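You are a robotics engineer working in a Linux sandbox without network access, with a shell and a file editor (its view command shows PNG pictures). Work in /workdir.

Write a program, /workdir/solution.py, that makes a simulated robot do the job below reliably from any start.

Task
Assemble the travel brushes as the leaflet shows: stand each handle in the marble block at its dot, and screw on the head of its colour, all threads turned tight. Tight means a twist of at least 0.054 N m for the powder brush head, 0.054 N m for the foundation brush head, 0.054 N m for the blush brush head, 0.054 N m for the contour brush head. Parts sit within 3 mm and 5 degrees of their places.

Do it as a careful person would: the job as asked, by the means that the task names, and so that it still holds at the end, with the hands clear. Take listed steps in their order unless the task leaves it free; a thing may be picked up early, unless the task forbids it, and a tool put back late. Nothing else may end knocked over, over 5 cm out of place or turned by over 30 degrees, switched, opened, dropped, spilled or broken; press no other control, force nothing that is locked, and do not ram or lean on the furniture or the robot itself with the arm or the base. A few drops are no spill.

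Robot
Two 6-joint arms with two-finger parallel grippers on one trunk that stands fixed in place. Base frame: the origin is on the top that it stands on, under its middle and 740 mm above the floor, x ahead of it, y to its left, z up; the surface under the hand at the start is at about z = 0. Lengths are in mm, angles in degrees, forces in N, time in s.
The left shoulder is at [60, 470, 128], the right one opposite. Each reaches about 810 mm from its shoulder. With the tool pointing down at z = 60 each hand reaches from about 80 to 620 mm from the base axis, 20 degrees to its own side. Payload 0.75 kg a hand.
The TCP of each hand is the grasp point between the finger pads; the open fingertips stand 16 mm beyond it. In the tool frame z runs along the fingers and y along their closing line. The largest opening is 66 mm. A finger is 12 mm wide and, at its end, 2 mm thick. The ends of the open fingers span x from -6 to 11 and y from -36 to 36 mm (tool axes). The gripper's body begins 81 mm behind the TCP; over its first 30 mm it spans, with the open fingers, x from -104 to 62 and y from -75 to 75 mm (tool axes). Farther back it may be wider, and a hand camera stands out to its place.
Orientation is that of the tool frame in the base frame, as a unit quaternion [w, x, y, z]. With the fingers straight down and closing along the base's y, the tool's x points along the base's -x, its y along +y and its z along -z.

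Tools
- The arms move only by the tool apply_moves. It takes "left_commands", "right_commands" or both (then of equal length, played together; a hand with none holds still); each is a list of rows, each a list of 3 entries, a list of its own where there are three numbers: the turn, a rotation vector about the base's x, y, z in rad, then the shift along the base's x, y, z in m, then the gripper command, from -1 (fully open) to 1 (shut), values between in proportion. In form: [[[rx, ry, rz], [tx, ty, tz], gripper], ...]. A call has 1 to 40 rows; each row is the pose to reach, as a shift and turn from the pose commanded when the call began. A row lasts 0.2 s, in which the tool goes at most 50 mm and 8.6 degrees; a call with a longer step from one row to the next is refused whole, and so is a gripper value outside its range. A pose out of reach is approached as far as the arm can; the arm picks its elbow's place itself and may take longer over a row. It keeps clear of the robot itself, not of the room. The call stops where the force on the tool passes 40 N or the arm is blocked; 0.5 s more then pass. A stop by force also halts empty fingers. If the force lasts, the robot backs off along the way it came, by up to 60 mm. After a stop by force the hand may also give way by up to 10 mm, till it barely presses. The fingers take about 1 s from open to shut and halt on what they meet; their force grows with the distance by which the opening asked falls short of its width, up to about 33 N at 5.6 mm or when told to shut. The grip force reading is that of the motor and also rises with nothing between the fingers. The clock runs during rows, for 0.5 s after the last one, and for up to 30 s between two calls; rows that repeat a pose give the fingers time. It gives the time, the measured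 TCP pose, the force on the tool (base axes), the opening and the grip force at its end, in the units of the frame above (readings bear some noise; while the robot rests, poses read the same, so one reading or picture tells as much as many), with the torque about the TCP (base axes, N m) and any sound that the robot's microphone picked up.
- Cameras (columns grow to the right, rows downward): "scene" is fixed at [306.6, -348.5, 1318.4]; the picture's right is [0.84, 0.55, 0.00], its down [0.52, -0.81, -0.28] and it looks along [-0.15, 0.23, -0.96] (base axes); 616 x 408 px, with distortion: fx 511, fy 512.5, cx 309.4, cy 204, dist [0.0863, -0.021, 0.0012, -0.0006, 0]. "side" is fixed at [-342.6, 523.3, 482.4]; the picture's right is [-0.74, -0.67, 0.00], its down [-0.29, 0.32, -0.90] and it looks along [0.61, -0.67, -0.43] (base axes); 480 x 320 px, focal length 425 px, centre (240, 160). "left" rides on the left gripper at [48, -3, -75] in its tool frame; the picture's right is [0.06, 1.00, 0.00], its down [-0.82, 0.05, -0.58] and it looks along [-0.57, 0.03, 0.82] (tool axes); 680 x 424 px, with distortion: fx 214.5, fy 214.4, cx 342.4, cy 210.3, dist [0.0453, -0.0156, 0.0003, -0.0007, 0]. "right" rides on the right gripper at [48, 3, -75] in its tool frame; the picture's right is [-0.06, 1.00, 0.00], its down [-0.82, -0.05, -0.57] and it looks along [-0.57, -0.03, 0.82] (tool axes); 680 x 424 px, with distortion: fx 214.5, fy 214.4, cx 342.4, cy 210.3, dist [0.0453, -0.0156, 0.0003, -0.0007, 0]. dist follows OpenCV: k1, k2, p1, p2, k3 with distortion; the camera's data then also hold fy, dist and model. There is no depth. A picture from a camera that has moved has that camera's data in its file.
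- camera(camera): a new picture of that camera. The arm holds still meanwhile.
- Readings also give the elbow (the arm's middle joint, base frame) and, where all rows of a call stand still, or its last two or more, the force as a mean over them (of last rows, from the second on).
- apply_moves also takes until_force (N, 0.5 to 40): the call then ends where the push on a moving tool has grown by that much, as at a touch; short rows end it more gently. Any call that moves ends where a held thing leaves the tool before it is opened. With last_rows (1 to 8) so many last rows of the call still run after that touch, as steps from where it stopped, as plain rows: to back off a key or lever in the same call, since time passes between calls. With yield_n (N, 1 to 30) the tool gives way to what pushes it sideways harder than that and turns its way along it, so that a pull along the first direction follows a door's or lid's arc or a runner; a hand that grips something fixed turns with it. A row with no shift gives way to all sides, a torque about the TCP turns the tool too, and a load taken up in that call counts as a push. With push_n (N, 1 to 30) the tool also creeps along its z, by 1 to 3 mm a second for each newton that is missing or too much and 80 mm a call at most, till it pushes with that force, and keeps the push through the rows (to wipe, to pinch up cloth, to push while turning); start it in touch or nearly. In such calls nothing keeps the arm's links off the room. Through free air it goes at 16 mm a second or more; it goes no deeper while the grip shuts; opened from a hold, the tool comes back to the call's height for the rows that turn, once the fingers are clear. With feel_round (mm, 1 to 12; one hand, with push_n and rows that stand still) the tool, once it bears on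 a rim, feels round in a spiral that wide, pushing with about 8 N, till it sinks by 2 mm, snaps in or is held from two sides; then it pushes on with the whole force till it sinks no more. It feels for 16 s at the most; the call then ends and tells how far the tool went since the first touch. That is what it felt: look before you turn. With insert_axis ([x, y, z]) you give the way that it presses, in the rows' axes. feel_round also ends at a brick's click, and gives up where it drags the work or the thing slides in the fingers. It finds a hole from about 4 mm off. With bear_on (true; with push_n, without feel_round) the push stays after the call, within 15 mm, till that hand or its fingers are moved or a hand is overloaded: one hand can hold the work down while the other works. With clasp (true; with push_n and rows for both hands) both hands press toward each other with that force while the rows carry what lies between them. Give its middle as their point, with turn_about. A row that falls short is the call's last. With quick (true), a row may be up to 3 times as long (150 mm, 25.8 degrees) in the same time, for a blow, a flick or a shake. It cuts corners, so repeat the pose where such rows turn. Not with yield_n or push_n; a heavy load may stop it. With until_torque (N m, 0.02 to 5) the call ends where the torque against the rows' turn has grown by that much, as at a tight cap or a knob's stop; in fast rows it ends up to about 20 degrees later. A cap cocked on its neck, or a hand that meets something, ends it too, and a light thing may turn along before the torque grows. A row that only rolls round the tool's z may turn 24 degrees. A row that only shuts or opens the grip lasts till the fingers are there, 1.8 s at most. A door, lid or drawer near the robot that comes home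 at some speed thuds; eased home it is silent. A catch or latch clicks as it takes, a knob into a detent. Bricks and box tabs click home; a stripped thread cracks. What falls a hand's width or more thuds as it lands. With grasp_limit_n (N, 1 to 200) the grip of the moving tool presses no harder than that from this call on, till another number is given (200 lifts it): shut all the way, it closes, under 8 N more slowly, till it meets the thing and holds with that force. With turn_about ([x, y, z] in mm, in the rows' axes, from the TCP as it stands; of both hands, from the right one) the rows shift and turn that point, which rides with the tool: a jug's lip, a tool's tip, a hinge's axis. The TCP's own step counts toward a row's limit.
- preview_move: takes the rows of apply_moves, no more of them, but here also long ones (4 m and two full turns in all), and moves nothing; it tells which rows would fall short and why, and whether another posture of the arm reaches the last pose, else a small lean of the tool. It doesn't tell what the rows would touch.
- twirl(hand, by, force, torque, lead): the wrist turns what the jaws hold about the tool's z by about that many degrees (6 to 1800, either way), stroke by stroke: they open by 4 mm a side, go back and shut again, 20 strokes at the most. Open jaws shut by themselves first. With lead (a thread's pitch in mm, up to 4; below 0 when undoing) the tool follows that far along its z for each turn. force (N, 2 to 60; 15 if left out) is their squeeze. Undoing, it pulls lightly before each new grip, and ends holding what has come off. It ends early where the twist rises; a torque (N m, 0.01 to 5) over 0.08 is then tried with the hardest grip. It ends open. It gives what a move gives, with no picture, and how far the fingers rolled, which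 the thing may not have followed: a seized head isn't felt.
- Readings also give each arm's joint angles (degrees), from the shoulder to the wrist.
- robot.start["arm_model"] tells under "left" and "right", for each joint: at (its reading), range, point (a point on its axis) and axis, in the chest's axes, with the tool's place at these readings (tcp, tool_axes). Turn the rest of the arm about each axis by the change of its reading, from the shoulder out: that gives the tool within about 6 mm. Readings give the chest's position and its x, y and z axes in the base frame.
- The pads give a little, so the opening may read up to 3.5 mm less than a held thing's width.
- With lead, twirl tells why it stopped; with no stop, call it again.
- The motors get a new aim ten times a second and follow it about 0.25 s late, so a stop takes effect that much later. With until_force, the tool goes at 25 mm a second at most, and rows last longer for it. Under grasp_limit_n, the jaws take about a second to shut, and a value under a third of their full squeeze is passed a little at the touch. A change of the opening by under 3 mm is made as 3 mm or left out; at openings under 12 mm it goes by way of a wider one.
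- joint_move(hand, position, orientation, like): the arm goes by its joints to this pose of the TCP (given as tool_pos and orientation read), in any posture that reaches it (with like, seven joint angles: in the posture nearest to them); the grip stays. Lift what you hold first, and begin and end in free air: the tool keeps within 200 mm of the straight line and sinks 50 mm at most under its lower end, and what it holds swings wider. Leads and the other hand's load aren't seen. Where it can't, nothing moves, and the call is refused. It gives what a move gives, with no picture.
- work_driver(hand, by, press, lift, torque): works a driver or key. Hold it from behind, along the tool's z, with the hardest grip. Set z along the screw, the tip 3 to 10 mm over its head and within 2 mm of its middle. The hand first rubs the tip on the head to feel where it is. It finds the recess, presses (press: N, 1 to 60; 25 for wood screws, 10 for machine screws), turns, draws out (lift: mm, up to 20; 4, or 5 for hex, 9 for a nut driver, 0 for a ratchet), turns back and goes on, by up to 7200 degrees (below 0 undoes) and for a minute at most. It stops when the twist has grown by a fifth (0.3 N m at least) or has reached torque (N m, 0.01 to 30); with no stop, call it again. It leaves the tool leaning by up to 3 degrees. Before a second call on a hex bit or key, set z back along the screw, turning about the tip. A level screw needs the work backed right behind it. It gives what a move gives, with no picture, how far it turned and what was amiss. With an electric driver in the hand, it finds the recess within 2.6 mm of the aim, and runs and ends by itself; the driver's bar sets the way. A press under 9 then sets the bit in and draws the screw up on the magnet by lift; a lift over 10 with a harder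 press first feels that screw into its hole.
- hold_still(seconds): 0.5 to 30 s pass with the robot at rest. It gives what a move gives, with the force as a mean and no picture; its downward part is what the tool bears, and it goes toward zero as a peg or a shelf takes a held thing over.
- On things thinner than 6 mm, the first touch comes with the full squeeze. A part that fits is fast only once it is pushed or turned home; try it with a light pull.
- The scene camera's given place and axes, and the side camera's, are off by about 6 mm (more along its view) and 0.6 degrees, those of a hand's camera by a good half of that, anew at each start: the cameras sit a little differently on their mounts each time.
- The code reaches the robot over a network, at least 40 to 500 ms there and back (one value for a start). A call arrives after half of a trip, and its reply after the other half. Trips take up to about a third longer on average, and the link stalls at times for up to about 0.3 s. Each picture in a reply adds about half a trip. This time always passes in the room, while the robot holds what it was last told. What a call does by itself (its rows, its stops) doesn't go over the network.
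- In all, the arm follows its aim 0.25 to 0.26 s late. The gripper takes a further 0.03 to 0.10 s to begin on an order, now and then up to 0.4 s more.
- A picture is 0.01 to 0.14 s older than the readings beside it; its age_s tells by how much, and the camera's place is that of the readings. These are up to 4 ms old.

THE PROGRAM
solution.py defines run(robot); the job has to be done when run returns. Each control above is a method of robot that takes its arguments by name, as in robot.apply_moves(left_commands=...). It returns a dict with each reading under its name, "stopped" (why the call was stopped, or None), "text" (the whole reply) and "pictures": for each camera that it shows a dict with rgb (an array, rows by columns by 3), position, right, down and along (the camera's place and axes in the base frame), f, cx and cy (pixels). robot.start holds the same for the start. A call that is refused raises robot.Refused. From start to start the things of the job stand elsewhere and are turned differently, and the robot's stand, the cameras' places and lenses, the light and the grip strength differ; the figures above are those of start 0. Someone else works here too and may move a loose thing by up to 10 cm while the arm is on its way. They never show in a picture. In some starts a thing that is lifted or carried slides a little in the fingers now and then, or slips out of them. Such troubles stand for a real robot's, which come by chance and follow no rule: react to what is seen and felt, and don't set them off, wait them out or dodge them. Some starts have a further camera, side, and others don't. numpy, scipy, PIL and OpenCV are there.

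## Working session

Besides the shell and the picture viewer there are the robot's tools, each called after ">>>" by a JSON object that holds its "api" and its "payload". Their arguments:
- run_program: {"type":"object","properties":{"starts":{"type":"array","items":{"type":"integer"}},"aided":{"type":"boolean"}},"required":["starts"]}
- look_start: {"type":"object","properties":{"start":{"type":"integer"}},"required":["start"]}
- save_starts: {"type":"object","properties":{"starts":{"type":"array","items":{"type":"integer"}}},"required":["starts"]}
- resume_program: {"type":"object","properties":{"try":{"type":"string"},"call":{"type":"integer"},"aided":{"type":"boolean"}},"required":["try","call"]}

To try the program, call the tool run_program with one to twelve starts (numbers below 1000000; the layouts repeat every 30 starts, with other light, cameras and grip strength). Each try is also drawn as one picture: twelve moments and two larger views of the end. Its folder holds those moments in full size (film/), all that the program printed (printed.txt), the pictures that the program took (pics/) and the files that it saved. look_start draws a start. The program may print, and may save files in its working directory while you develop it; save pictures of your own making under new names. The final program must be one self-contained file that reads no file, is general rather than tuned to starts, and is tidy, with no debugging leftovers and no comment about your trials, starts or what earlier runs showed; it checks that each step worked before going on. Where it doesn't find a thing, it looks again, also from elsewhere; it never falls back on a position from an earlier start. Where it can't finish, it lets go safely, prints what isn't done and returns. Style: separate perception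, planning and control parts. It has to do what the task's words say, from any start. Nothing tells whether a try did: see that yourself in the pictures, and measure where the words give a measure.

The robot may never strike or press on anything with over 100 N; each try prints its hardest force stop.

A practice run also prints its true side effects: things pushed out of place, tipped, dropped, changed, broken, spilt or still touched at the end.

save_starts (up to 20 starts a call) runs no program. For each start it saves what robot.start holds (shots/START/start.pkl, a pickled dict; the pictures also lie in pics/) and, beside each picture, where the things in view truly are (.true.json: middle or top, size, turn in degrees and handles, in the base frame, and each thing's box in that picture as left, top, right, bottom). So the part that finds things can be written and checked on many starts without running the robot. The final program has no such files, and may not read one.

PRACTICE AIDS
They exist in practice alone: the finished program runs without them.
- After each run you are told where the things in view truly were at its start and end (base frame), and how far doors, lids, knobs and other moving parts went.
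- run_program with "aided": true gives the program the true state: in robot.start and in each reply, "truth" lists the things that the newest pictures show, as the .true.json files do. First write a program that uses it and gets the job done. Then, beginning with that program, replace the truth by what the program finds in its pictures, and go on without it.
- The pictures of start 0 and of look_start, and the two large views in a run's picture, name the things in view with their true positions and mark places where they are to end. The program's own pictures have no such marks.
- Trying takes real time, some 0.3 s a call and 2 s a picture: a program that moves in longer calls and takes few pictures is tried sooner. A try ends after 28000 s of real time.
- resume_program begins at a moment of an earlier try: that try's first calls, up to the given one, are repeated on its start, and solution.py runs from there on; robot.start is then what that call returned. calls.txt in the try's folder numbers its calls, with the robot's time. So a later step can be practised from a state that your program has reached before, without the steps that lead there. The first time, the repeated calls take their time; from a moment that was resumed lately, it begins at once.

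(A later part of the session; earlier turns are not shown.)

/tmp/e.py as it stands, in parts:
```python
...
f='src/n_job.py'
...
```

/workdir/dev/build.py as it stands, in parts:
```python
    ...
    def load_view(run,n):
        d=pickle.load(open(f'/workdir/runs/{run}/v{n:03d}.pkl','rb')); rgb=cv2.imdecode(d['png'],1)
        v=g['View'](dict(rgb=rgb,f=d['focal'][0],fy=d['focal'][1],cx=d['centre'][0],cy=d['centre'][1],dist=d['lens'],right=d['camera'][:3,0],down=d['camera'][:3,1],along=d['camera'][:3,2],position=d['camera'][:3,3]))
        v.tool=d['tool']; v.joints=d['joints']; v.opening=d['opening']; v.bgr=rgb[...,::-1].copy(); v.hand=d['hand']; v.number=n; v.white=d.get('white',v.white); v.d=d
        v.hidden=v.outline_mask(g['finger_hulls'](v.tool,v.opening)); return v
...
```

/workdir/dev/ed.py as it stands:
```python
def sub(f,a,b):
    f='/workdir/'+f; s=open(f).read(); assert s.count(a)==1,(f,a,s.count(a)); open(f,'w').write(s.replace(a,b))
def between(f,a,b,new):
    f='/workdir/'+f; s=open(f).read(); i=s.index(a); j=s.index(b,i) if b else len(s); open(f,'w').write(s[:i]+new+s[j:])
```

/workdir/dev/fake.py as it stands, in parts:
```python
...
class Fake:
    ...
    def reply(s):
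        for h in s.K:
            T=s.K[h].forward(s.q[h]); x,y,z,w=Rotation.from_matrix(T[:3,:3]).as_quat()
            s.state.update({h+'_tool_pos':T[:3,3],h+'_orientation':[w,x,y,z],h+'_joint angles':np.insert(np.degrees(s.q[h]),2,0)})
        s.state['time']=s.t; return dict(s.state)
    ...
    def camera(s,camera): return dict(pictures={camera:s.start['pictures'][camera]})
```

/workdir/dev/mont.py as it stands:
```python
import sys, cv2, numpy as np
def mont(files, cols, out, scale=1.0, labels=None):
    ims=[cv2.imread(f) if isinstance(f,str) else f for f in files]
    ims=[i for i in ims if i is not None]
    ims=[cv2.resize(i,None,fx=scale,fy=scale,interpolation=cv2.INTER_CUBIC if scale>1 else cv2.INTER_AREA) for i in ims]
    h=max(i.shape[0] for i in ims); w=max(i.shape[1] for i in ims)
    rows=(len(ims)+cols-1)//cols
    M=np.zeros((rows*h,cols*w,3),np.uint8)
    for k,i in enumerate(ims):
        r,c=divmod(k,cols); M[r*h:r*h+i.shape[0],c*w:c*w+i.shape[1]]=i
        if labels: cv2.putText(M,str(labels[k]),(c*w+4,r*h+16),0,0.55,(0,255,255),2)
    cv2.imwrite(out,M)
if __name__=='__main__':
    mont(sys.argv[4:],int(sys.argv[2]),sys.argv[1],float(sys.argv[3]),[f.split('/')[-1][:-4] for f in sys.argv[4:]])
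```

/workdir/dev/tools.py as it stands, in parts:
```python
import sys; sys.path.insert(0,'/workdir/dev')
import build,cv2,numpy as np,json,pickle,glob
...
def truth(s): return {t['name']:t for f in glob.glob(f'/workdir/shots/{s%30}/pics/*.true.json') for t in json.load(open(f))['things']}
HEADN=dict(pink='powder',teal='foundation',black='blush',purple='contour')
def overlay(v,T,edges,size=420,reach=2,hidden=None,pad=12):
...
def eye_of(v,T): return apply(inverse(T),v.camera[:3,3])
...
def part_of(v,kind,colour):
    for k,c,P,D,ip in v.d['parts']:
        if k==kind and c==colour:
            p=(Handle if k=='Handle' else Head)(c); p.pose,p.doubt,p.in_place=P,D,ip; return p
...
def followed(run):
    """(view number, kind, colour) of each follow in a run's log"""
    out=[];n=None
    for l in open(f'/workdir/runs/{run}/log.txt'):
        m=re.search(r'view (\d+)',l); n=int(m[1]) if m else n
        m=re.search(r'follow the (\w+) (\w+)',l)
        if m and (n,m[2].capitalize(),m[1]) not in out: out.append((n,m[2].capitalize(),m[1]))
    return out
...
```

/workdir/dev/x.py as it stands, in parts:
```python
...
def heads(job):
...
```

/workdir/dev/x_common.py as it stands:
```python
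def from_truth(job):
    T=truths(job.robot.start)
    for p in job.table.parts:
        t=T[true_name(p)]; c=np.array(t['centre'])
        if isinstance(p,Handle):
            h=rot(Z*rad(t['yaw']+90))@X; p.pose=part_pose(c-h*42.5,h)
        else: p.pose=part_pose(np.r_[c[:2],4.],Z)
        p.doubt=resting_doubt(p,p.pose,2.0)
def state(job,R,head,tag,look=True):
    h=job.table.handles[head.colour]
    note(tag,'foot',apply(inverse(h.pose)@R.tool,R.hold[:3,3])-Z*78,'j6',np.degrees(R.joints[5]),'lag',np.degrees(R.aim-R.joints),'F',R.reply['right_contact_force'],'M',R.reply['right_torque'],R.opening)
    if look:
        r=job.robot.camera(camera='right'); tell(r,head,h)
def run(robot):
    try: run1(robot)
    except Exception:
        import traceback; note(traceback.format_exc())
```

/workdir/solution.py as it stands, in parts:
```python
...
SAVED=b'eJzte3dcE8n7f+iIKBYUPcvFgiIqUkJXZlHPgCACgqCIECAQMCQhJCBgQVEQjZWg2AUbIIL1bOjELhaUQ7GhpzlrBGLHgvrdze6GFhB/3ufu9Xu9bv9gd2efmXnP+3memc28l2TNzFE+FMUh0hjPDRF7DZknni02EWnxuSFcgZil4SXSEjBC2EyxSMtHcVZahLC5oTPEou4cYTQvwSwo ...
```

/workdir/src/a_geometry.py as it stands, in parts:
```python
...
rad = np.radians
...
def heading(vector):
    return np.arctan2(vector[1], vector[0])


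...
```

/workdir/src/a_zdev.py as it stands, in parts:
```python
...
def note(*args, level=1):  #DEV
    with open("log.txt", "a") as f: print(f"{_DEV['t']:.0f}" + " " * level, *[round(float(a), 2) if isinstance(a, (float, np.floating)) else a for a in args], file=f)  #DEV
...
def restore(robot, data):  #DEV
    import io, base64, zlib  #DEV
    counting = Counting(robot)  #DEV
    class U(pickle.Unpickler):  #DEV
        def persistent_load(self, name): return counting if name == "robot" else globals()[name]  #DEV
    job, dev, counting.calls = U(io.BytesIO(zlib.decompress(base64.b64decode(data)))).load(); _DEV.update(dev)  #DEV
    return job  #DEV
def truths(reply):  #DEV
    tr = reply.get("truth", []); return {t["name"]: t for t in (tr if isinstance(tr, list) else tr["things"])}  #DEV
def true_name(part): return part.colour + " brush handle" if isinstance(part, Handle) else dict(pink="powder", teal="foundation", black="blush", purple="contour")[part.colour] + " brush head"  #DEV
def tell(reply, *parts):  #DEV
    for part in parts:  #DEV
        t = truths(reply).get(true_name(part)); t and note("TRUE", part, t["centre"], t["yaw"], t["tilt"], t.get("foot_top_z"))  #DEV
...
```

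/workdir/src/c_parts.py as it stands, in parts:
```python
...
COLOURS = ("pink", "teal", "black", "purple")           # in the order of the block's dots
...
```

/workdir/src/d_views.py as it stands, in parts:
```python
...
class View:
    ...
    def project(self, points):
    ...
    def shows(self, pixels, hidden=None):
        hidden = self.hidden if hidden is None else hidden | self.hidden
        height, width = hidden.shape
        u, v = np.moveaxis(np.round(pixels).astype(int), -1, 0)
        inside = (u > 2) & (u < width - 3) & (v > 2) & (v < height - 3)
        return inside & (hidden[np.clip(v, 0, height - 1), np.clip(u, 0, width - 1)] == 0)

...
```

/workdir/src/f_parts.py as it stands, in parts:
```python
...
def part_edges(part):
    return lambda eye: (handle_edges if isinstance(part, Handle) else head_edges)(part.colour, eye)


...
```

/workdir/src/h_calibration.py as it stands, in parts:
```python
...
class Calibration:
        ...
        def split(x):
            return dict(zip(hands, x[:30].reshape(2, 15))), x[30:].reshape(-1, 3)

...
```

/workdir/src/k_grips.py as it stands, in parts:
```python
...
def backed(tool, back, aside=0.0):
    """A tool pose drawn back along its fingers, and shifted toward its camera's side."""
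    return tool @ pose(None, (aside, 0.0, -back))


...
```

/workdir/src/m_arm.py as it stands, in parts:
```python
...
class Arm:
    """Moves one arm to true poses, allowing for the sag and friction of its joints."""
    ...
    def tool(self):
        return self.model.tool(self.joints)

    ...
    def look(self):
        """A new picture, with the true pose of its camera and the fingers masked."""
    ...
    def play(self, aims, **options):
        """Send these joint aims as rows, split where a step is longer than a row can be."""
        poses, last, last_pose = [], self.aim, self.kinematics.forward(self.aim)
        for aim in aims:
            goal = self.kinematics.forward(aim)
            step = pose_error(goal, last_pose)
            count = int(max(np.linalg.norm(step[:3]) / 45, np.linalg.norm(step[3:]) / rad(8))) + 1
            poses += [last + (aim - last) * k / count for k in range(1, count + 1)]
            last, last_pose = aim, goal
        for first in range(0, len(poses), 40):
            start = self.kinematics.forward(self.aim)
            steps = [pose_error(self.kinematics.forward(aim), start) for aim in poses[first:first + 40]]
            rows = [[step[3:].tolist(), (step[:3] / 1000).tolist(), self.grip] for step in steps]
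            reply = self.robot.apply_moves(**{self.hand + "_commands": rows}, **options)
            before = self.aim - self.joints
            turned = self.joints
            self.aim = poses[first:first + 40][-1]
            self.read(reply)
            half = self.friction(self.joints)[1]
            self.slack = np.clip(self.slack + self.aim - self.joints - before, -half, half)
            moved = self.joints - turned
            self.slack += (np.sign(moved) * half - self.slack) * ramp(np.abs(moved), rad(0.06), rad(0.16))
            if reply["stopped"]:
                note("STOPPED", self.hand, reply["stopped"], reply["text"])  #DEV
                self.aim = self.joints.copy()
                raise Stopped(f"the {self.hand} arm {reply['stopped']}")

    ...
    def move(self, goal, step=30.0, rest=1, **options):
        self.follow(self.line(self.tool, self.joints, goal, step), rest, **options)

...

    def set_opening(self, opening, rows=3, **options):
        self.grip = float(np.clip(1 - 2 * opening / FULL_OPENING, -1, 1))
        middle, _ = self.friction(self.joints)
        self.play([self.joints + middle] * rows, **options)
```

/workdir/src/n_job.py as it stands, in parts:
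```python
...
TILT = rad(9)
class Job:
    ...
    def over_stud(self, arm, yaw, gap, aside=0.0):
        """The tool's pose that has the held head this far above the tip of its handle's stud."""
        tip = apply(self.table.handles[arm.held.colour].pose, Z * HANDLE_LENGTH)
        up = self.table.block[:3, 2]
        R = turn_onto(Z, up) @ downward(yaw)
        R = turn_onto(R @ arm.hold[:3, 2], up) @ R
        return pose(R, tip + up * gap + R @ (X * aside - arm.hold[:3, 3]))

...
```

```bash
cd /workdir; for s in 9 20; do echo "== $s"; sed -n '/CHECKPOINT hover/,/CHECKPOINT teal/p' runs/018_start$s/log.txt | grep "enter\|FEEL\|seated\|SWUNG\|SLID\|STOP" | sed 's/  */ /g' | cut -c1-330;  sed -n '/CHECKPOINT teal/,$p' runs/018_start$s/log.txt | grep -v "view\|route\|block" | sed 's/  */ /g'| cut -c1-330; done
```

```text
== 9
150 enter [ 0.97 -2.45 7.67] [ 1.22 -1.69 0.75] [ 0.72 0.04 -4.71] [3.0, 11.0, 1.4]
153 hold SLID [21. 0.37 54.4 ] [-21.09 -0.2 -53.28]
160 enter [ 1.69 -1.22 4.09] [ 1.69 -1.95 0.07] [ 0.82 0.77 -5.71] [4.1, 13.8, 1.3]
175 enter [ 2.25 -3.66 5.48] [ 2.36 -0.64 0.87] [1.84 2.11 0.54] [3.1, 9.9, 6.1]
177 hold SLID [24.44 0.17 52.52] [-24.95 -0.02 -51.58]
186 enter [ 2.81 -2.08 5.66] [ 2.89 -2.33 1.07] [ 1.28 -0.42 -5.43] [3.2, 9.4, 4.6]
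199 enter [ 2.08 -3.12 6.95] [ 1.65 -3.44 0.51] [ 0.66 0.3 -4.68] [2.7, 9.6, 1.2]
211 enter [ 2.15 -1.51 5.47] [ 2.86 -0.66 0.38] [ 1.38 0.58 -4.56] [3.1, 6.1, 3.5]
223 enter [ 0.96 -2.23 7.39] [ 2.65 -2.11 0.92] [ 1.6 0.72 -4.11] [2.8, 8.1, 2.7]
235 enter [ 1.7 -1.84 8.02] [ 2.8 -1.14 2.01] [ 1.99 0.6 -2.74] [2.0, 4.2, 5.7]
248 enter [ 2.04 -2.06 5.61] [ 2.19 -0.79 0.66] [ 1.35 0.71 -4.91] [1.4, 3.6, 1.7]
261 FEEL [-0.55 -0.18 0. ] stopped in row 2 (right hand): it sank and bears again, or is held from two sides; the commanded pose is now the measured one right joints allow a turn about the tool's z of: [230.0, -110.0] the right tool went since the first touch: [3.1, -5.3, -6.1] stopped in row 2 (right hand): it sank and bears ag
266 SWUNG 0.89 0.76
283 FEEL [ 0.01 -0.19 0. ] stopped in row 2 (right hand): it sank and bears again, or is held from two sides; the commanded pose is now the measured one right joints allow a turn about the tool's z of: [230.0, -110.0] the right tool went since the first touch: [3.5, -7.2, -15.5] stopped in row 2 (right hand): it sank and bears a
288 SWUNG 0.77 0.68
299 FEEL [0.91 0.7 0. ] stopped in row 2 (right hand): it sank and bears again, or is held from two sides; the commanded pose is now the measured one right joints allow a turn about the tool's z of: [210.0, -130.0] the right tool went since the first touch: [1.0, -3.4, -7.0] stopped in row 2 (right hand): it sank and bears again
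305 SWUNG 0.66 0.71
318 enter [ 2.53 -0.89 8.62] [ 2.18 -1.64 2.28] [-0.17 2.85 0.83] [1.9, 18.8, 4.0]
327 enter [ 1.98 -1.26 7.81] [ 1.72 -1.73 1.07] [-0.25 2.79 0.7 ] [1.6, 16.2, 4.7]
337 enter [ 1.81 -1.92 5.64] [ 1.91 -1.71 1.43] [-0.12 2.97 0.84] [1.5, 18.0, 4.4]
339 hold SLID [-0.64 0.56 30.67] [ 9.11 -0.71 -56.57]
348 enter [ 1.25 -1.93 5.74] [ 0.88 -0.57 1.96] [ 0.46 2.38 -4.11] [4.0, 18.7, -0.4]
351 seated [ 0.31 3.05 -12.83] [-0.3, 4.5, 24.7]
361 CHECKPOINT teal call 173
364 follow the teal head 0.73/0.86 raw [-1.38 -2.53 -7.66 0.11 0.09 0.01] at [ 213.23 -274.75 -3.08] sd [1.9 1.08 3.37]
367 follow the teal head 0.21/0.81 raw [-1.82 -0.87 2.97 0.31 -0.36 0.01] at [ 211.53 -275.57 -0.38] sd [0.65 0.41 1.82]
370 follow the teal head 0.71/0.73 raw [ 1.66 -0.21 -1.79 -0.2 0.02 -0.02] at [ 212.31 -276.18 -0.82] sd [0.58 0.35 1.18]
373 grip right 18.7
373 hold before centring [-0.27 -0.18 24.5 ] [-0. 0.01 -1. ]
375 follow the teal head 0.72/0.84 raw [ 1.34 0.85 -1.45 -0.04 0.19 -0.02] at [ 212.5 -277.51 67.95] sd [0.56 0.33 1.16]
375 follow the teal head 0.71/0.84 raw [ 0.82 0.59 -0.04 0. 0.08 -0.03] at [ 212.77 -277.36 68.15] sd [0.97 0.53 2.41]
375 hold [-0.82 0.1 24.54] [ -0.43 -0.06 -57.3 ]
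381 follow the teal head 0.76/0.80 raw [ 0.84 0.42 -1.07 0.02 0.01 -0.02] at [185.38 -39.18 134.55] sd [0.52 0.29 1.13]
381 follow the teal head 0.76/0.80 raw [ 0.45 0.22 0.02 0.12 -0.17 -0.02] at [185.3 -38.96 134.75] sd [0.95 0.53 2.38]
381 hold [-1. 0.07 24.61] [ -0.42 -0.08 -57.3 ]
381 follow the teal handle 0.00/0.57 raw [-0.12 -1.11 3.66 -0.24 0.12 -0.22] at [184.25 -37.99 8.33] sd [0.33 0.32 0.31]
384 follow the teal head 0.78/0.84 raw [ 0.52 0.29 -0.69 -0.01 0.07 -0.01] at [181.4 -23.02 106.16] sd [0.49 0.27 1.1 ]
384 follow the teal head 0.77/0.84 raw [ 0.28 0.17 -0.15 -0.11 0.23 -0.01] at [181.34 -22.85 106.13] sd [0.95 0.53 2.35]
384 hold [-1.07 0.08 24.61] [ -0.48 -0.11 -57.3 ]
384 follow the teal handle 0.00/0.71 raw [-0.07 -1.6 3.07 0.36 0.14 -0.12] at [184.77 -39. 8.33] sd [0.32 0.27 0.31]
388 nudge right w [ 1.41 0.58 -0.07] [-0.57 0.24 0.18 0.25 -0.3 -0.01]
389 nudge right w [-0.57 0.24 0.18] [-1.43 0.26 -0.22 0.18 -0.25 -0.25]
390 nudge right w [-1.43 0.26 -0.22] [-0.85 0.21 0.85 0.09 0.02 0.02]
392 nudge right w [-0.85 0.21 0.85] [ 0.12 -0.86 1.1 0.37 0.32 0.05]
393 nudge right w [ 0.12 -0.86 1.1 ] [ 0.24 -0.63 1.44 0.25 0.34 0.11]
393 CHECKPOINT head call 192
393 hover foot [-0.64 0.24 11.44] j6 -38.62 lag [ 0.02 -2.14 -0.23 -0.19 -0.26 0.28] F [3.3, 7.5, -0.6] M [-0.3, 0.22, 0.0] 18.7
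393 TRUE the teal head [188.0, -35.0, 127.0] -4.0 1 [101.0, 154.0]
393 TRUE the teal handle [188.0, -34.0, 51.0] -160.0 0 [8.0, 93.0]
397 pressed foot [0.87 1.32 3.9 ] j6 -38.47 lag [ 0.09 -0.51 0.23 -0.18 -0.16 0.29] F [1.2, 2.5, 5.5] M [-0.32, 0.23, 0.05] 18.7
397 TRUE the teal head [189.0, -34.0, 120.0] -3.0 1 [93.0, 146.0]
397 TRUE the teal handle [188.0, -34.0, 51.0] -160.0 0 [8.0, 93.0]
468 TWIRL None | fingers rolled: 193.0 strokes: 5
468 twirled foot [ -1. 1.98 -14.5 ] j6 175.1 lag [ 0.34 -2.65 -0.1 -1.4 1.09 -213.28] F [-1.0, -0.9, 1.8] M [0.2, -0.17, -0.07] 65.9
468 TRUE the teal head [189.0, -35.0, 116.0] 167.0 0 [89.0, 142.0]
468 TRUE the teal handle [189.0, -35.0, 51.0] -160.0 0 [8.0, 93.0]
538 TWIRL None | fingers rolled: 3.0 strokes: 3
538 twirled foot [ -1.83 2.81 -35.57] j6 175.25 lag [ 0.45 -4.99 -0.64 -1.95 2.54 -213.43] F [-0.9, -2.2, 2.2] M [0.09, -0.13, 0.02] 65.9
538 TRUE the teal head [188.0, -34.0, 116.0] 167.0 0 [89.0, 142.0]
538 TRUE the teal handle [188.0, -34.0, 51.0] -160.0 0 [8.0, 93.0]
634 TWIRL the force on the tool changed by as much as was asked; the commanded pose is now the measured one | stopped: the force on the tool changed by as much as was asked; the commanded pose is now the measured one fingers rolled: 172.0 strokes: 6
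634 twirled foot [ 3.24 0.83 -5.39] j6 122.13 lag [ 1.04 -4.24 4.13 -1.97 -4.01 -160.31] F [-1.8, -6.6, -3.0] M [0.35, -0.02, -0.03] 65.5
634 TRUE the teal head [188.0, -35.0, 116.0] 148.0 0 [89.0, 142.0]
634 TRUE the teal handle [188.0, -35.0, 51.0] -160.0 0 [8.0, 93.0]
639 left foot [ 8.01 3.85 58.67] j6 122.4 lag [-0.06 -1.8 0.01 -0.02 -0.18 -0.07] F [-2.6, -8.6, -6.9] M [0.31, -0.12, -0.03] 33.5
639 TRUE the teal head [188.0, -35.0, 116.0] 148.0 0 [89.0, 142.0]
639 TRUE the teal handle [188.0, -35.0, 51.0] -160.0 0 [8.0, 93.0]
== 20
118 enter [ 2. -1.74 6.15] [ 2.14 -0.72 1.86] [1.27 2.04 0.36] [4.1, 14.7, 6.3]
119 hold SLID [22.78 0.6 55.45] [-21.84 -0.59 -52.97]
125 enter [ 2.27 -1.71 5.81] [ 1.93 -1.04 2.62] [ 0.98 0.15 -6.3 ] [3.7, 16.0, 1.5]
136 enter [ 2. -1.26 5.73] [ 2.59 -0.66 1.72] [ 0.78 1.54 -0.64] [2.2, 12.9, 6.5]
145 enter [ 2.36 -1.23 6.56] [ 3.09 -1.12 1.27] [ 0.8 0.92 -5.04] [4.0, 16.6, 0.0]
155 enter [ 2.66 -3.46 3.8 ] [ 3.07 -2.32 2.29] [-0.05 0.22 -5.17] [4.0, 16.1, 1.4]
164 enter [ 1.33 -2.27 8.06] [ 2.78 -0.96 3.12] [ 0.67 -0.02 -5.48] [2.8, 14.3, 2.0]
173 enter [ 1.89 -2.95 7.04] [ 1.94 -2.02 2.74] [ 0.95 0.49 -4.75] [4.2, 15.8, 1.4]
182 enter [ 1.35 -1.78 6.8 ] [ 2.09 -0.97 1.98] [ 0.77 0.1 -4.65] [4.1, 15.4, 1.5]
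191 enter [ 1.27 -2. 6.28] [ 0.72 -0.53 2.23] [ 0.7 0.95 -4.89] [2.8, 15.7, 2.2]
193 hold SLID [25.18 0.69 53.54] [-23.92 -0.69 -52.06]
213 FEEL [-0.55 -0.18 0. ] None right joints allow a turn about the tool's z of: [220.0, -130.0] the right tool went since the first touch: [-4.6, 4.9, -8.8] [-0.06 13.06 -7.63]
216 hold SLID [26.75 0.33 42.16] [-30.58 -0.37 -48.46]
235 FEEL [ 0.01 -0.19 0. ] None right joints allow a turn about the tool's z of: [240.0, -110.0] the right tool went since the first touch: [7.5, -2.7, -7.6] [ 7.3 1.7 -6.62]
239 hold SLID [20.85 0.27 37.24] [-27.37 -0.31 -50.34]
253 FEEL [0.91 0.7 0. ] stopped in row 2 (right hand): it sank and bears again, or is held from two sides; the commanded pose is now the measured one right joints allow a turn about the tool's z of: [230.0, -110.0] the right tool went since the first touch: [2.2, -7.8, -7.4] stopped in row 2 (right hand): it sank and bears again
258 SWUNG 0.8 0.67
267 enter [ 1.65 -1.42 6.89] [ 2.23 -0.64 2.9 ] [ 1.47 -0.02 0.78] [2.5, 13.4, 7.0]
275 enter [ 2.27 -1.93 7.37] [ 2.8 -1.28 2.65] [ 0.78 -0.28 -0.86] [1.4, 12.2, 5.1]
283 enter [ 1.04 -2.27 7.62] [ 1.53 -1.19 3.53] [1. 0.8 0.72] [0.9, 10.8, 7.0]
291 enter [ 2.09 -1.6 6.16] [ 2.27 -1.28 2.26] [ 0.5 -0.52 -3.68] [1.6, 13.7, 1.6]
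293 seated [ 0.56 -0.03 -18.56] [1.0, -0.9, 23.9]
300 CHECKPOINT teal call 180
303 follow the teal head 0.67/0.85 raw [-5.48 -0.03 -8.17 0.03 0.11 -0. ] at [ 205.22 -240.18 -3.71] sd [1.92 1.06 3.61]
305 follow the teal head 0.29/0.79 raw [-1.56 -1.37 3.08 0.22 -0.37 -0.01] at [ 203.65 -241.53 -0.6 ] sd [0.71 0.37 1.99]
307 follow the teal head 0.59/0.74 raw [-0.17 -0.38 1.72 0.11 -0.08 -0.02] at [ 203.44 -241.91 1.13] sd [0.62 0.3 1.25]
308 nudge right w [ 1.35 -0.31 1.24] [ 0.01 -0.55 0.53 0.04 -0.21 -0.38]
309 grip right 18.7
309 hold before centring [-0.18 -0.39 24.37] [ 0. -0. -1.]
310 follow the teal head 0.55/0.84 raw [ 0.27 -0.08 -0.3 -0.02 -0.03 -0.01] at [ 202.92 -241.96 67.83] sd [0.59 0.3 1.24]
310 follow the teal head 0.55/0.84 raw [ 0.23 -0.1 -0.17 0.02 -0.1 -0.01] at [ 202.89 -241.98 67.95] sd [0.97 0.45 2.42]
310 hold [-0.23 -0.17 24.47] [ 0.26 0.03 -57.3 ]
315 follow the teal head 0.82/0.80 raw [ 0.27 0.05 -0.38 -0.01 -0.06 -0. ] at [176.19 -40.4 134.41] sd [0.55 0.26 1.21]
315 follow the teal head 0.82/0.80 raw [ 0.18 0.02 -0.07 0.1 -0.26 -0.01] at [176.18 -40.41 134.6 ] sd [0.93 0.46 2.36]
315 hold [-0.3 -0.23 24.57] [ 0.31 0.08 -57.3 ]
315 follow the teal handle 0.02/0.58 raw [-0.4 -1.15 2.64 0.46 -0. -1.29] at [174.44 -41.09 8.49] sd [0.33 0.35 0.31]
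317 follow the teal head 0.83/0.84 raw [ 0.13 0.04 -0.2 -0.04 0.04 -0.01] at [171.16 -26.41 105.89] sd [0.52 0.25 1.18]
317 follow the teal head 0.83/0.84 raw [ 0.15 0.05 -0.35 -0.14 0.22 -0.01] at [171.16 -26.39 105.74] sd [0.9 0.45 2.26]
317 hold [-0.33 -0.24 24.63] [ 0.26 0.09 -57.3 ]
317 follow the teal handle 0.04/0.69 raw [-0.55 -1.75 3.79 0.04 0.11 -0.97] at [174.57 -41.81 8.7 ] sd [0.35 0.25 0.31]
319 nudge right w [1.78 2.36 1.12] [ 0.27 0.66 1.15 0.31 -0.33 -0.14]
320 nudge right w [0.27 0.66 1.15] [-0.96 -0.61 0.91 0.63 -0.56 0.24]
320 nudge right w [-0.96 -0.61 0.91] [-1.13 -0.59 1.28 0.59 -0.56 0. ]
321 nudge right w [-1.13 -0.59 1.28] [ 0.45 -1.29 1.65 0.7 -0.09 0.03]
322 nudge right w [ 0.45 -1.29 1.65] [-0.08 0.85 1.16 0.17 -0.19 -0.14]
322 CHECKPOINT head call 200
322 hover foot [ 0.84 -0.06 11.16] j6 -30.11 lag [ 0.02 -2.56 0.33 -0.07 -0.43 0.17] F [2.9, 11.0, -2.7] M [0.24, 0.07, -0.05] 18.7
322 TRUE the teal head [180.0, -40.0, 127.0] -8.0 1 [100.0, 153.0]
322 TRUE the teal handle [179.0, -39.0, 51.0] -164.0 0 [8.0, 93.0]
324 pressed foot [1.32 0.28 4.55] j6 -29.99 lag [ 0.17 -0.69 0.02 0.02 -0.09 -0.13] F [3.6, 7.7, 6.0] M [-0.41, 0.2, 0.07] 18.7
324 TRUE the teal head [180.0, -39.0, 120.0] -8.0 1 [94.0, 147.0]
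324 TRUE the teal handle [179.0, -39.0, 51.0] -164.0 0 [8.0, 93.0]
355 TWIRL the arm has no room for the strokes | fingers rolled: 195.0 strokes: 5 stopped: the arm has no room for the strokes
355 twirled foot [-0.6 -2.24 1.72] j6 165.37 lag [ 0.01 -0.73 -0.47 0.25 0.02 -195.48] F [-1.5, -6.6, -0.9] M [0.39, -0.27, 0.07] 19.1
355 TRUE the teal head [179.0, -39.0, 116.0] 160.0 0 [90.0, 142.0]
355 TRUE the teal handle [179.0, -39.0, 51.0] -167.0 0 [8.0, 93.0]
358 left foot [-1.41 -1.93 62.67] j6 165.41 lag [ 0.06 -2.39 -1.22 -0.15 0.62 0.12] F [0.9, -1.0, -9.7] M [0.42, -0.15, 0.04] 33.9
358 TRUE the teal head [179.0, -39.0, 116.0] 160.0 0 [90.0, 142.0]
358 TRUE the teal handle [179.0, -39.0, 51.0] -167.0 0 [8.0, 93.0]
```

```bash
cd /workdir
python3 - <<'EOF'
import sys; sys.path.insert(0,'/workdir/dev')
from ed import *
sub('src/m_arm.py',"            count = int(max(np.linalg.norm(step[:3]) / 45, np.linalg.norm(step[3:]) / rad(8))) + 1\n",
"""            count = int(max(np.linalg.norm(step[:3]) / 45, np.linalg.norm(step[3:]) / rad(8))) + 1
            if np.all(aim[:5] == last[:5]):
                count = int(abs(aim[5] - last[5]) / rad(23)) + 1
""")
sub('src/m_arm.py',"    def set_opening(","""    def roll_to(self, angle, step=rad(22), **options):
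        \"\"\"Turn the last joint alone.\"\"\"
        count = int(abs(angle - self.aim[5]) / step) + 1
        self.play([np.r_[self.aim[:5], a] for a in np.linspace(self.aim[5], angle, count + 1)[1:]], **options)

    def set_opening(""")
sub('dev/x_common.py',"t['centre'],t['yaw']" if False else "    if look:\n        r=job.robot.camera(camera='right'); tell(r,head,h)","    if look:\n        T=truths(job.robot.camera(camera='right')); note('   ',*[(t['centre'],t['yaw'],t['tilt'],t['foot_top_z']) for t in (T.get(true_name(head)),T.get(true_name(h))) if t])")
sub('dev/x_common.py',"'lag',np.degrees(R.aim-R.joints),'F',R.reply['right_contact_force'],'M',R.reply['right_torque'],R.opening)","'lag6',np.degrees(R.aim-R.joints)[5],'F',R.reply['right_contact_force'],'Mz',R.reply['right_torque'][2],R.opening,R.reply['right_finger_force'],R.reply.get('sound',''),R.reply.get('sounds',''))")
EOF
cat > dev/exp7.py <<'EOF'
def run1(robot):
    job=restore(robot,SAVED); L,R=job.arms; head=job.table.heads['teal']; yaw=heading(-R.tool[:3,0])
    R.roll_to(rad(-160)); state(job,R,head,'back'); note([k for k in R.reply if not k.startswith(('left','right'))]); yaw=heading(-R.tool[:3,0])
    R.move(job.over_stud(R,yaw,-5),step=2,rest=2); state(job,R,head,'pressed'); R.look()
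    for stroke,limit in enumerate((30,8,8,8,8,12,18,33)):
        if stroke:
            R.grip=1-2*30/66; R.play([R.aim]*3); state(job,R,head,'open'); R.roll_to(rad(-160)); R.look(); R.grip=1.; R.play([R.aim]*4,grasp_limit_n=limit); state(job,R,head,f'SHUT {limit}',False)
        for a in (-130,-80,0,80,160) if stroke==0 else (-80,0,80,160):
            R.roll_to(rad(a)); state(job,R,head,'turn')
            if 'sound' in R.reply['text'] or 'heard' in R.reply['text']: note(R.reply['text'][-200:])
    R.set_opening(34); R.held=None; R.move(backed(R.tool,65),step=15); R.look(); state(job,R,head,'left')
EOF
cat dev/x_common.py dev/exp7.py > dev/x.py; python3 dev/build.py dev/x.py runs/018_start20/ck_head.pkl
```

```text
(no output)
```

>>> {"api": "resume_program", "payload": {"try": "018_start20", "call": 200, "aided": true}}

```text
start 20: the program ran to its end; ended at 426 s after 110 calls; force stops 0; side effects: none; picture: runs/019_start20/film.png
truly, at the start (base frame, mm): marble block middle [209.0, -31.0, 18.0], turned 16.0 degrees; pink brush handle middle [197.0, 183.0, 19.0], turned -121.0 degrees; teal brush handle middle [243.0, 260.0, 19.0], turned -121.0 degrees; black brush handle middle [173.0, 144.0, 19.0], turned -121.0 degrees; purple brush handle middle [220.0, 221.0, 19.0], turned -121.0 degrees; powder brush head middle [291.0, -310.0, 33.0], turned -83.0 degrees; foundation brush head middle [211.0, -240.0, 30.0], turned -83.0 degrees; blush brush head middle [280.0, -231.0, 29.0], turned -83.0 degrees; contour brush head middle [221.0, -319.0, 26.0], turned -83.0 degrees; handle tray middle [210.0, 201.0, 6.0], turned -121.0 degrees; leaflet middle [476.0, -81.0, 133.0], turned -98.0 degrees; brush head tray middle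 [251.0, -275.0, 6.0], turned -83.0 degrees; lilac pyjama shorts middle [289.0, 474.0, 34.0], its own corners (two of the hem, then the upper outer ends) [[279.0, 428.0, 1.0], [408.0, 437.0, 1.0], [407.0, 541.0, 5.0], [259.0, 567.0, 2.0]], the middle of its top edge [365.0, 494.0, 1.0], 18% lying open
truly, at the end (base frame, mm): marble block middle [209.0, -31.0, 18.0], turned 16.0 degrees; pink brush handle middle [197.0, 183.0, 19.0], turned -121.0 degrees; teal brush handle middle [179.0, -39.0, 51.0], turned -167.0 degrees; black brush handle middle [173.0, 144.0, 19.0], turned -121.0 degrees; purple brush handle middle [220.0, 221.0, 19.0], turned -121.0 degrees; powder brush head middle [290.0, -310.0, 33.0], turned -82.0 degrees; foundation brush head middle [179.0, -39.0, 112.0], turned 160.0 degrees; blush brush head middle [279.0, -231.0, 29.0], turned -82.0 degrees; contour brush head middle [221.0, -320.0, 26.0], turned -82.0 degrees; lilac pyjama shorts middle [289.0, 474.0, 34.0], its own corners (two of the hem, then the upper outer ends) [[279.0, 428.0, 1.0], [408.0, 437.0, 1.0], [407.0, 541.0, 5.0], [259.0, 567.0, 2.0]], the middle of its top edge [365.0, 494.0, 1.0], 18% lying open; handle tray middle [210.0, 201.0, 6.0], turned -121.0 degrees; brush head tray middle [250.0, -275.0, 6.0], turned -82.0 degrees; leaflet middle [476.0, -81.0, 133.0], turned -98.0 degrees
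```

```bash
cd /workdir; grep -v "view" runs/019_start20/log.txt | sed 's/  */ /g; s/, /,/g; s/\.0\b//g' | awk '{ if ($2 ~ /^\(/) printf " |%s\n", substr($0,5); else printf "%s%s", $0, ($2=="SHUT"?"\n":"") }' | cut -c1-230
```

```text
324 back foot [ 0.91 -0.87 10.44] j6 -159.3 lag6 -0.7 F [4.3,20.8,1.9] Mz 0.01 18.7 22.7  |([181,-36,126],122,1,[99,153]) ([179,-39,51],-164,0,[8,93])
324 ['stopped','text','time','chest position','chest axes','truth','pictures']326 pressed foot [ 1.2 -0.32 3.81] j6 -159.14 lag6 0.09 F [3.2,10,4] Mz 0.01 18.7 23.1  |([181,-36,119],121,1,[93,146]) ([179,-39,51],-164,0,[8,93])
327 turn foot [1.75 0.23 3.68] j6 -130.38 lag6 0.38 F [2.4,7.7,5.5] Mz 0.04 18.7 23.5  |([182,-37,119],93,0,[93,145]) ([179,-39,50],-165,0,[8,93])
328 turn foot [1.84 0.69 3.69] j6 -80.65 lag6 0.65 F [1.7,1.7,2.5] Mz 0.08 18.7 22.8  |([182,-38,119],43,0,[93,145]) ([179,-39,50],-165,1,[8,93])
330 turn foot [2.49 0.86 3.57] j6 -0.74 lag6 0.74 F [3.6,14.6,10] Mz -0.01 18.7 22.6  |([180,-39,119],-37,1,[93,146]) ([179,-38,50],-165,2,[8,93])
331 turn foot [ 1.41 -0.03 3.06] j6 79.42 lag6 0.58 F [-0.7,-5.5,-1.3] Mz 0.06 18.7 23.1  |([178,-37,119],-117,1,[92,145]) ([179,-39,51],-164,1,[8,93])
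333 turn foot [ 0.19 -0.53 2.27] j6 159.38 lag6 0.62 F [1.4,5.2,1.4] Mz 0 18.7 23.1  |([179,-36,118],163,1,[91,144]) ([179,-38,51],-164,2,[8,94])
334 open foot [ 0.06 -0.37 2.06] j6 159.83 lag6 0.17 F [3.1,8.1,2.9] Mz -0.04 29.6 0.1  |([179,-40,116],162,0,[90,142]) ([179,-40,51],-164,0,[8,93])
340 SHUT 8 foot [-0.18 -0.37 1.97] j6 -159.86 lag6 -0.14 F [-0.7,0.7,0.7] Mz 0.04 19.2 6.8 
341 turn foot [-0.02 0.01 2.08] j6 -80.54 lag6 0.54 F [0.5,1.4,0.7] Mz 0 19.2 6.6  |([178,-38,116],83,1,[90,143]) ([179,-39,51],-166,1,[8,94])
343 turn foot [-0.07 -0.44 2.11] j6 -0.23 lag6 0.23 F [-2.4,-7.7,0.2] Mz 0.03 19.2 6.5  |([178,-38,116],3,1,[90,143]) ([179,-39,51],-166,1,[9,94])
344 turn foot [ 0.29 -0.59 2.1 ] j6 79.26 lag6 0.74 F [-0.6,3.3,1.8] Mz 0.04 19.2 6.8  |([180,-38,116],-77,1,[90,143]) ([179,-39,51],-167,1,[9,94])
346 turn foot [-0.33 -0.41 1.76] j6 159.52 lag6 0.48 F [0,-2.1,-0.4] Mz 0 19.2 6.9  |([179,-39,116],-157,0,[90,142]) ([179,-39,51],-167,0,[9,94])
347 open foot [-0.34 -0.41 1.67] j6 159.87 lag6 0.13 F [1.7,4.1,2] Mz 0.02 30.3 0.1  |([179,-39,115],-157,0,[89,141]) ([179,-39,51],-166,0,[8,93])
353 SHUT 8 foot [-0.6 -0.6 1.81] j6 -159.91 lag6 -0.09 F [-0.3,-1.1,0.2] Mz -0.01 19.4 6.8 
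354 turn foot [-0.38 0.2 1.76] j6 -80.7 lag6 0.7 F [1.6,6.7,3.5] Mz -0.02 19.4 6.4  |([178,-38,115],124,1,[89,141]) ([179,-39,51],-166,1,[8,93])
356 turn foot [ 0.09 -0.06 1.58] j6 -0.51 lag6 0.51 F [0.3,0.6,0.9] Mz 0.02 19.4 6.6  |([178,-38,115],44,1,[88,141]) ([179,-39,51],-166,1,[8,94])
358 turn foot [-0.43 -0.39 1.6 ] j6 79.58 lag6 0.42 F [-1.5,-8,-0.1] Mz 0.04 19.4 6.5  |([178,-38,115],-36,1,[88,141]) ([179,-39,51],-166,1,[9,94])
359 turn foot [-0.85 -0.46 1.68] j6 159.29 lag6 0.71 F [0.5,-1.3,0.6] Mz 0.05 19.4 6.3  |([178,-38,115],-116,1,[88,141]) ([179,-39,52],-166,1,[9,94])
360 open foot [-0.74 -0.46 1.69] j6 160.1 lag6 -0.1 F [0.5,0.8,0.2] Mz 0.01 30.4 0.2  |([179,-39,114],-115,0,[88,140]) ([179,-39,51],-166,0,[8,93])
366 SHUT 8 foot [-0.43 -0.63 1.81] j6 -159.8 lag6 -0.2 F [0.5,-1.1,1.4] Mz -0.03 19.5 5.9 
368 turn foot [-0.18 0.21 1.83] j6 -80.5 lag6 0.5 F [3.1,10,5.6] Mz -0.04 19.5 6.3  |([179,-38,114],165,1,[87,140]) ([179,-39,51],-166,1,[8,93])
369 turn foot [-0.07 0.03 1.55] j6 -0.63 lag6 0.63 F [1.1,5.4,1.7] Mz 0.04 19.5 6.7  |([179,-38,114],85,1,[87,140]) ([179,-39,51],-166,1,[8,93])
371 turn foot [-0.47 -0.6 1.48] j6 79.24 lag6 0.76 F [-1.1,-3.2,-0.5] Mz 0.04 19.5 7.1  |([179,-38,113],6,1,[87,140]) ([179,-39,51],-166,1,[8,94])
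372 turn foot [-0.96 -0.74 1.47] j6 159.37 lag6 0.63 F [1.6,5.2,2.2] Mz 0.03 19.5 6.5  |([178,-39,113],-74,1,[87,140]) ([179,-39,51],-167,1,[9,94])
374 open foot [-0.86 -0.88 1.46] j6 160.19 lag6 -0.19 F [0.4,0.3,-0.1] Mz 0.02 29.5 0.1  |([179,-39,113],-74,0,[87,139]) ([179,-39,51],-166,0,[8,93])
380 SHUT 8 foot [-0.65 -0.87 1.4 ] j6 -159.86 lag6 -0.14 F [0.3,1.2,1.1] Mz -0.04 19.6 6.9 
381 turn foot [-0.56 -0.13 1.4 ] j6 -80.42 lag6 0.42 F [-1.1,-5.9,0.2] Mz 0.03 19.6 7.1  |([178,-38,113],-153,1,[86,139]) ([179,-39,51],-167,1,[8,93])
382 turn foot [ 0.22 -0.31 1.39] j6 -1.22 lag6 1.22 F [1.7,10,4.3] Mz 0.09 19.9 7.6  |([179,-39,113],159,0,[87,139]) ([179,-39,51],-168,0,[8,94])
384 turn foot [ 0.7 -1.19 1.41] j6 78.92 lag6 1.08 F [0.3,-2.6,-0.7] Mz 0.07 19.8 7.1  |([179,-39,113],159,0,[86,139]) ([179,-39,51],-168,0,[8,94])
385 turn foot [-0.3 -1.12 1.4 ] j6 158.89 lag6 1.11 F [1.1,4.7,2] Mz 0.07 19.8 6.5  |([179,-39,113],159,0,[87,139]) ([179,-39,51],-168,0,[8,94])
387 open foot [-0.19 -1.08 1.47] j6 160.19 lag6 -0.19 F [1.5,0,1] Mz 0.02 29.6 0.1  |([179,-39,112],160,0,[86,139]) ([179,-39,51],-167,0,[8,93])
392 SHUT 12 foot [-0.98 -1.08 1.58] j6 -159.79 lag6 -0.21 F [-0.1,0.4,-0.9] Mz -0.04 19.5 11 
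394 turn foot [-1.16 -0.58 1.51] j6 -81.12 lag6 1.12 F [-1.1,-6.8,0.6] Mz 0.12 19.8 11.8  |([179,-40,112],158,0,[86,139]) ([179,-39,51],-168,0,[8,93])
395 turn foot [ 0.42 -0.24 1.59] j6 -1.23 lag6 1.23 F [1.1,4.2,0.6] Mz 0.09 19.6 11.1  |([179,-39,113],158,0,[86,139]) ([179,-39,51],-168,0,[8,93])
396 turn foot [-0.01 -1.25 1.62] j6 78.81 lag6 1.19 F [-1.1,-4.5,-0.8] Mz 0.14 19.6 10.9  |([179,-39,113],158,0,[86,139]) ([179,-39,51],-168,0,[8,93])
398 turn foot [-0.32 -1.3 1.73] j6 158.94 lag6 1.06 F [-1.2,-6.2,-0.7] Mz 0.17 19.6 11.4  |([179,-39,113],158,0,[87,139]) ([179,-39,51],-168,0,[8,94])
399 open foot [-0.33 -1.29 1.72] j6 159.89 lag6 0.11 F [0.5,0.4,-0.6] Mz 0.02 30.4 0  |([179,-39,112],160,0,[86,139]) ([179,-39,51],-167,0,[8,93])
405 SHUT 18 foot [-0.79 -0.64 1.58] j6 -159.91 lag6 -0.09 F [0.8,7.4,1.9] Mz -0.04 19.2 18.4 
406 turn foot [-1.07 -0.26 1.68] j6 -81.41 lag6 1.41 F [0.7,5.9,1.9] Mz 0.17 19.4 18.6  |([179,-39,112],158,0,[86,139]) ([179,-39,51],-169,0,[8,93])
408 turn foot [-0.02 -0.69 1.58] j6 -1.51 lag6 1.51 F [0.2,-0.4,0.3] Mz 0.2 19.2 17.8  |([179,-40,113],158,0,[86,139]) ([179,-39,51],-169,0,[8,93])
409 turn foot [-0.87 -0.88 1.61] j6 78.58 lag6 1.42 F [1.8,11.8,5] Mz 0.16 19.2 17.7  |([179,-39,113],158,0,[86,139]) ([179,-39,51],-168,0,[8,93])
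411 turn foot [-0.59 -1.21 1.13] j6 158.48 lag6 1.52 F [-0.3,2.1,-0.5] Mz 0.22 19.2 18.7  |([179,-39,113],158,0,[87,139]) ([179,-39,51],-169,0,[8,94])
412 open foot [-0.38 -1.21 1.07] j6 159.88 lag6 0.12 F [-0.3,0.4,-0.3] Mz 0.02 30.2 0.1  |([179,-39,112],160,0,[86,139]) ([179,-39,51],-167,0,[8,93])
417 SHUT 33 foot [-0.91 -1.14 1.33] j6 -160.08 lag6 0.08 F [0.7,1.8,-0.6] Mz -0.02 19.1 22.8 
419 turn foot [-0.53 -0.39 1.19] j6 -80.91 lag6 0.91 F [0.5,1.4,-0.8] Mz 0.18 19.2 22.9  |([179,-39,112],158,0,[86,139]) ([179,-39,51],-168,0,[8,93])
420 turn foot [ 0.02 -0.58 1.32] j6 -1.51 lag6 1.51 F [-1.5,-6,0.4] Mz 0.23 19.2 22.8  |([178,-40,113],158,1,[86,139]) ([179,-39,51],-169,1,[8,93])
422 turn foot [-0.89 -1.18 1.3 ] j6 78.49 lag6 1.51 F [-1,-6.2,0] Mz 0.18 19.2 22.9  |([179,-39,113],158,0,[87,139]) ([179,-39,51],-169,0,[9,94])
423 turn foot [-0.58 -1.19 1. ] j6 158.17 lag6 1.83 F [3.8,12.8,4.6] Mz 0.22 19.1 22.5  |([179,-39,113],157,0,[87,139]) ([179,-39,51],-169,0,[9,94])
426 left foot [-1.76 -2.72 64.62] j6 158.07 lag6 0.26 F [-1.2,-1.8,-10.3] Mz 0.01 34.1 0.1  |([179,-39,112],160,0,[86,139]) ([179,-39,51],-167,0,[8,93])
```

```bash
cd /workdir
python3 - <<'EOF'
import sys; sys.path.insert(0,'/workdir/dev')
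from tools import *
run='018_start20'
F=[f[0] for f in followed(run) if f[1]=='Head']; print(F)
ims=[]
for n in F+[F[-1]+4]:
    v=load_view(run,n); 
    try: w=load_view(run,n+1)
    except: w=v
    p=part_of(w if 'head' not in v.d['held'] else v,'Head','teal')
    ims.append(overlay(v,p.pose,part_edges(p)(eye_of(v,p.pose)),330,pad=32))
v=load_view('009_start20',len(glob.glob('runs/009_start20/v*.pkl'))); ims.append(cv2.resize(v.bgr[40:300,210:470],(330,330)))
mont(ims,4,'/workdir/view/m.png',1,F+[0,0])
EOF
```

```text
[40, 41, 42, 43, 44, 45]
```

View /workdir/view/m.png

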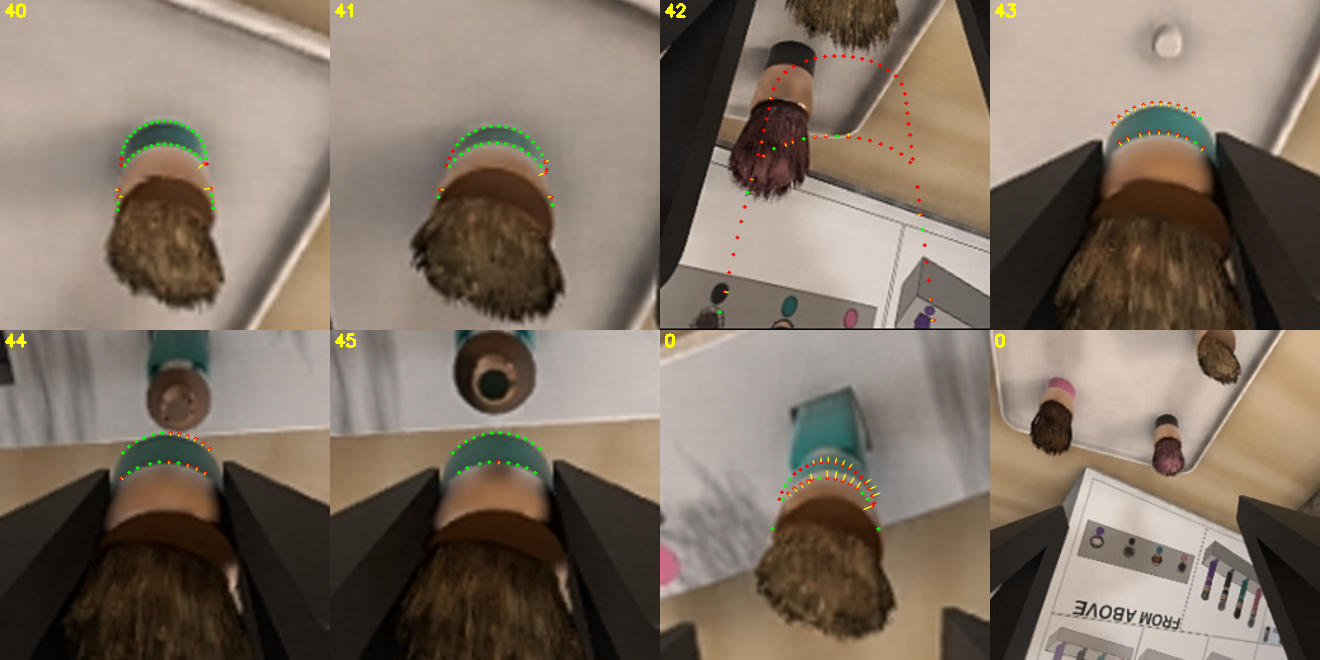

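```bash
cd /workdir; cat > /tmp/t.py <<'EOF'
import sys; sys.path.insert(0,'/workdir/dev')
from tools import *
ims=[];lab=[]
for run in ('009_start20','009_start6'):
  s=int(run.split('start')[1]); N=len(glob.glob(f'runs/{run}/v*.pkl'))
  for c in COLOURS:
    best=None
    for n in range(7,N+1):
        v=load_view(run,n); C=np.array(truth(s)[HEADN[c]+' brush head']['centre']); ray=C-v.camera[:3,3]; px=v.project(C[None])
        if v.shows(px)[0]:
            sc=np.hypot(*ray[:2])/np.linalg.norm(ray)**2
            if best is None or sc>best[0]: best=(sc,v,px[0],ray)
    _,v,px,ray=best; r=int(42*214/np.linalg.norm(ray)*1.2); x,y=px.astype(int)
    im=cv2.copyMakeBorder(v.bgr,100,100,100,100,0)[y+100-r:y+100+r,x+100-r:x+100+r]; ims.append(cv2.resize(im,(330,330),interpolation=cv2.INTER_CUBIC)); lab.append(int(np.degrees(np.arctan2(np.hypot(*ray[:2]),-ray[2]))))
mont(ims,4,'/workdir/view/m.png',1,lab)
EOF
python3 /tmp/t.py; python3 -c "
import sys; sys.path.insert(0,'/workdir/dev')
from tools import *
for k,t in truth(20).items():
    if 'head' in k: print(k,{a:b for a,b in t.items() if a not in('name','box')})"
```

```text
powder brush head {'centre': [291.0, -310.0, 33.0], 'size': [25.0, 24.0, 57.0], 'yaw': -83.0, 'tilt': 0, 'foot_top_z': [4.0, 61.0]}
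foundation brush head {'centre': [211.0, -240.0, 30.0], 'size': [25.0, 22.0, 52.0], 'yaw': -83.0, 'tilt': 0, 'foot_top_z': [4.0, 56.0]}
blush brush head {'centre': [280.0, -231.0, 29.0], 'size': [25.0, 22.0, 50.0], 'yaw': -83.0, 'tilt': 0, 'foot_top_z': [4.0, 55.0]}
contour brush head {'centre': [221.0, -319.0, 26.0], 'size': [25.0, 22.0, 45.0], 'yaw': -83.0, 'tilt': 0, 'foot_top_z': [4.0, 49.0]}
brush head tray {'centre': [251.0, -275.0, 6.0], 'size': [160.0, 150.0, 11.0], 'yaw': -83.0, 'tilt': 0, 'foot_top_z': [0.0, 11.0]}
```

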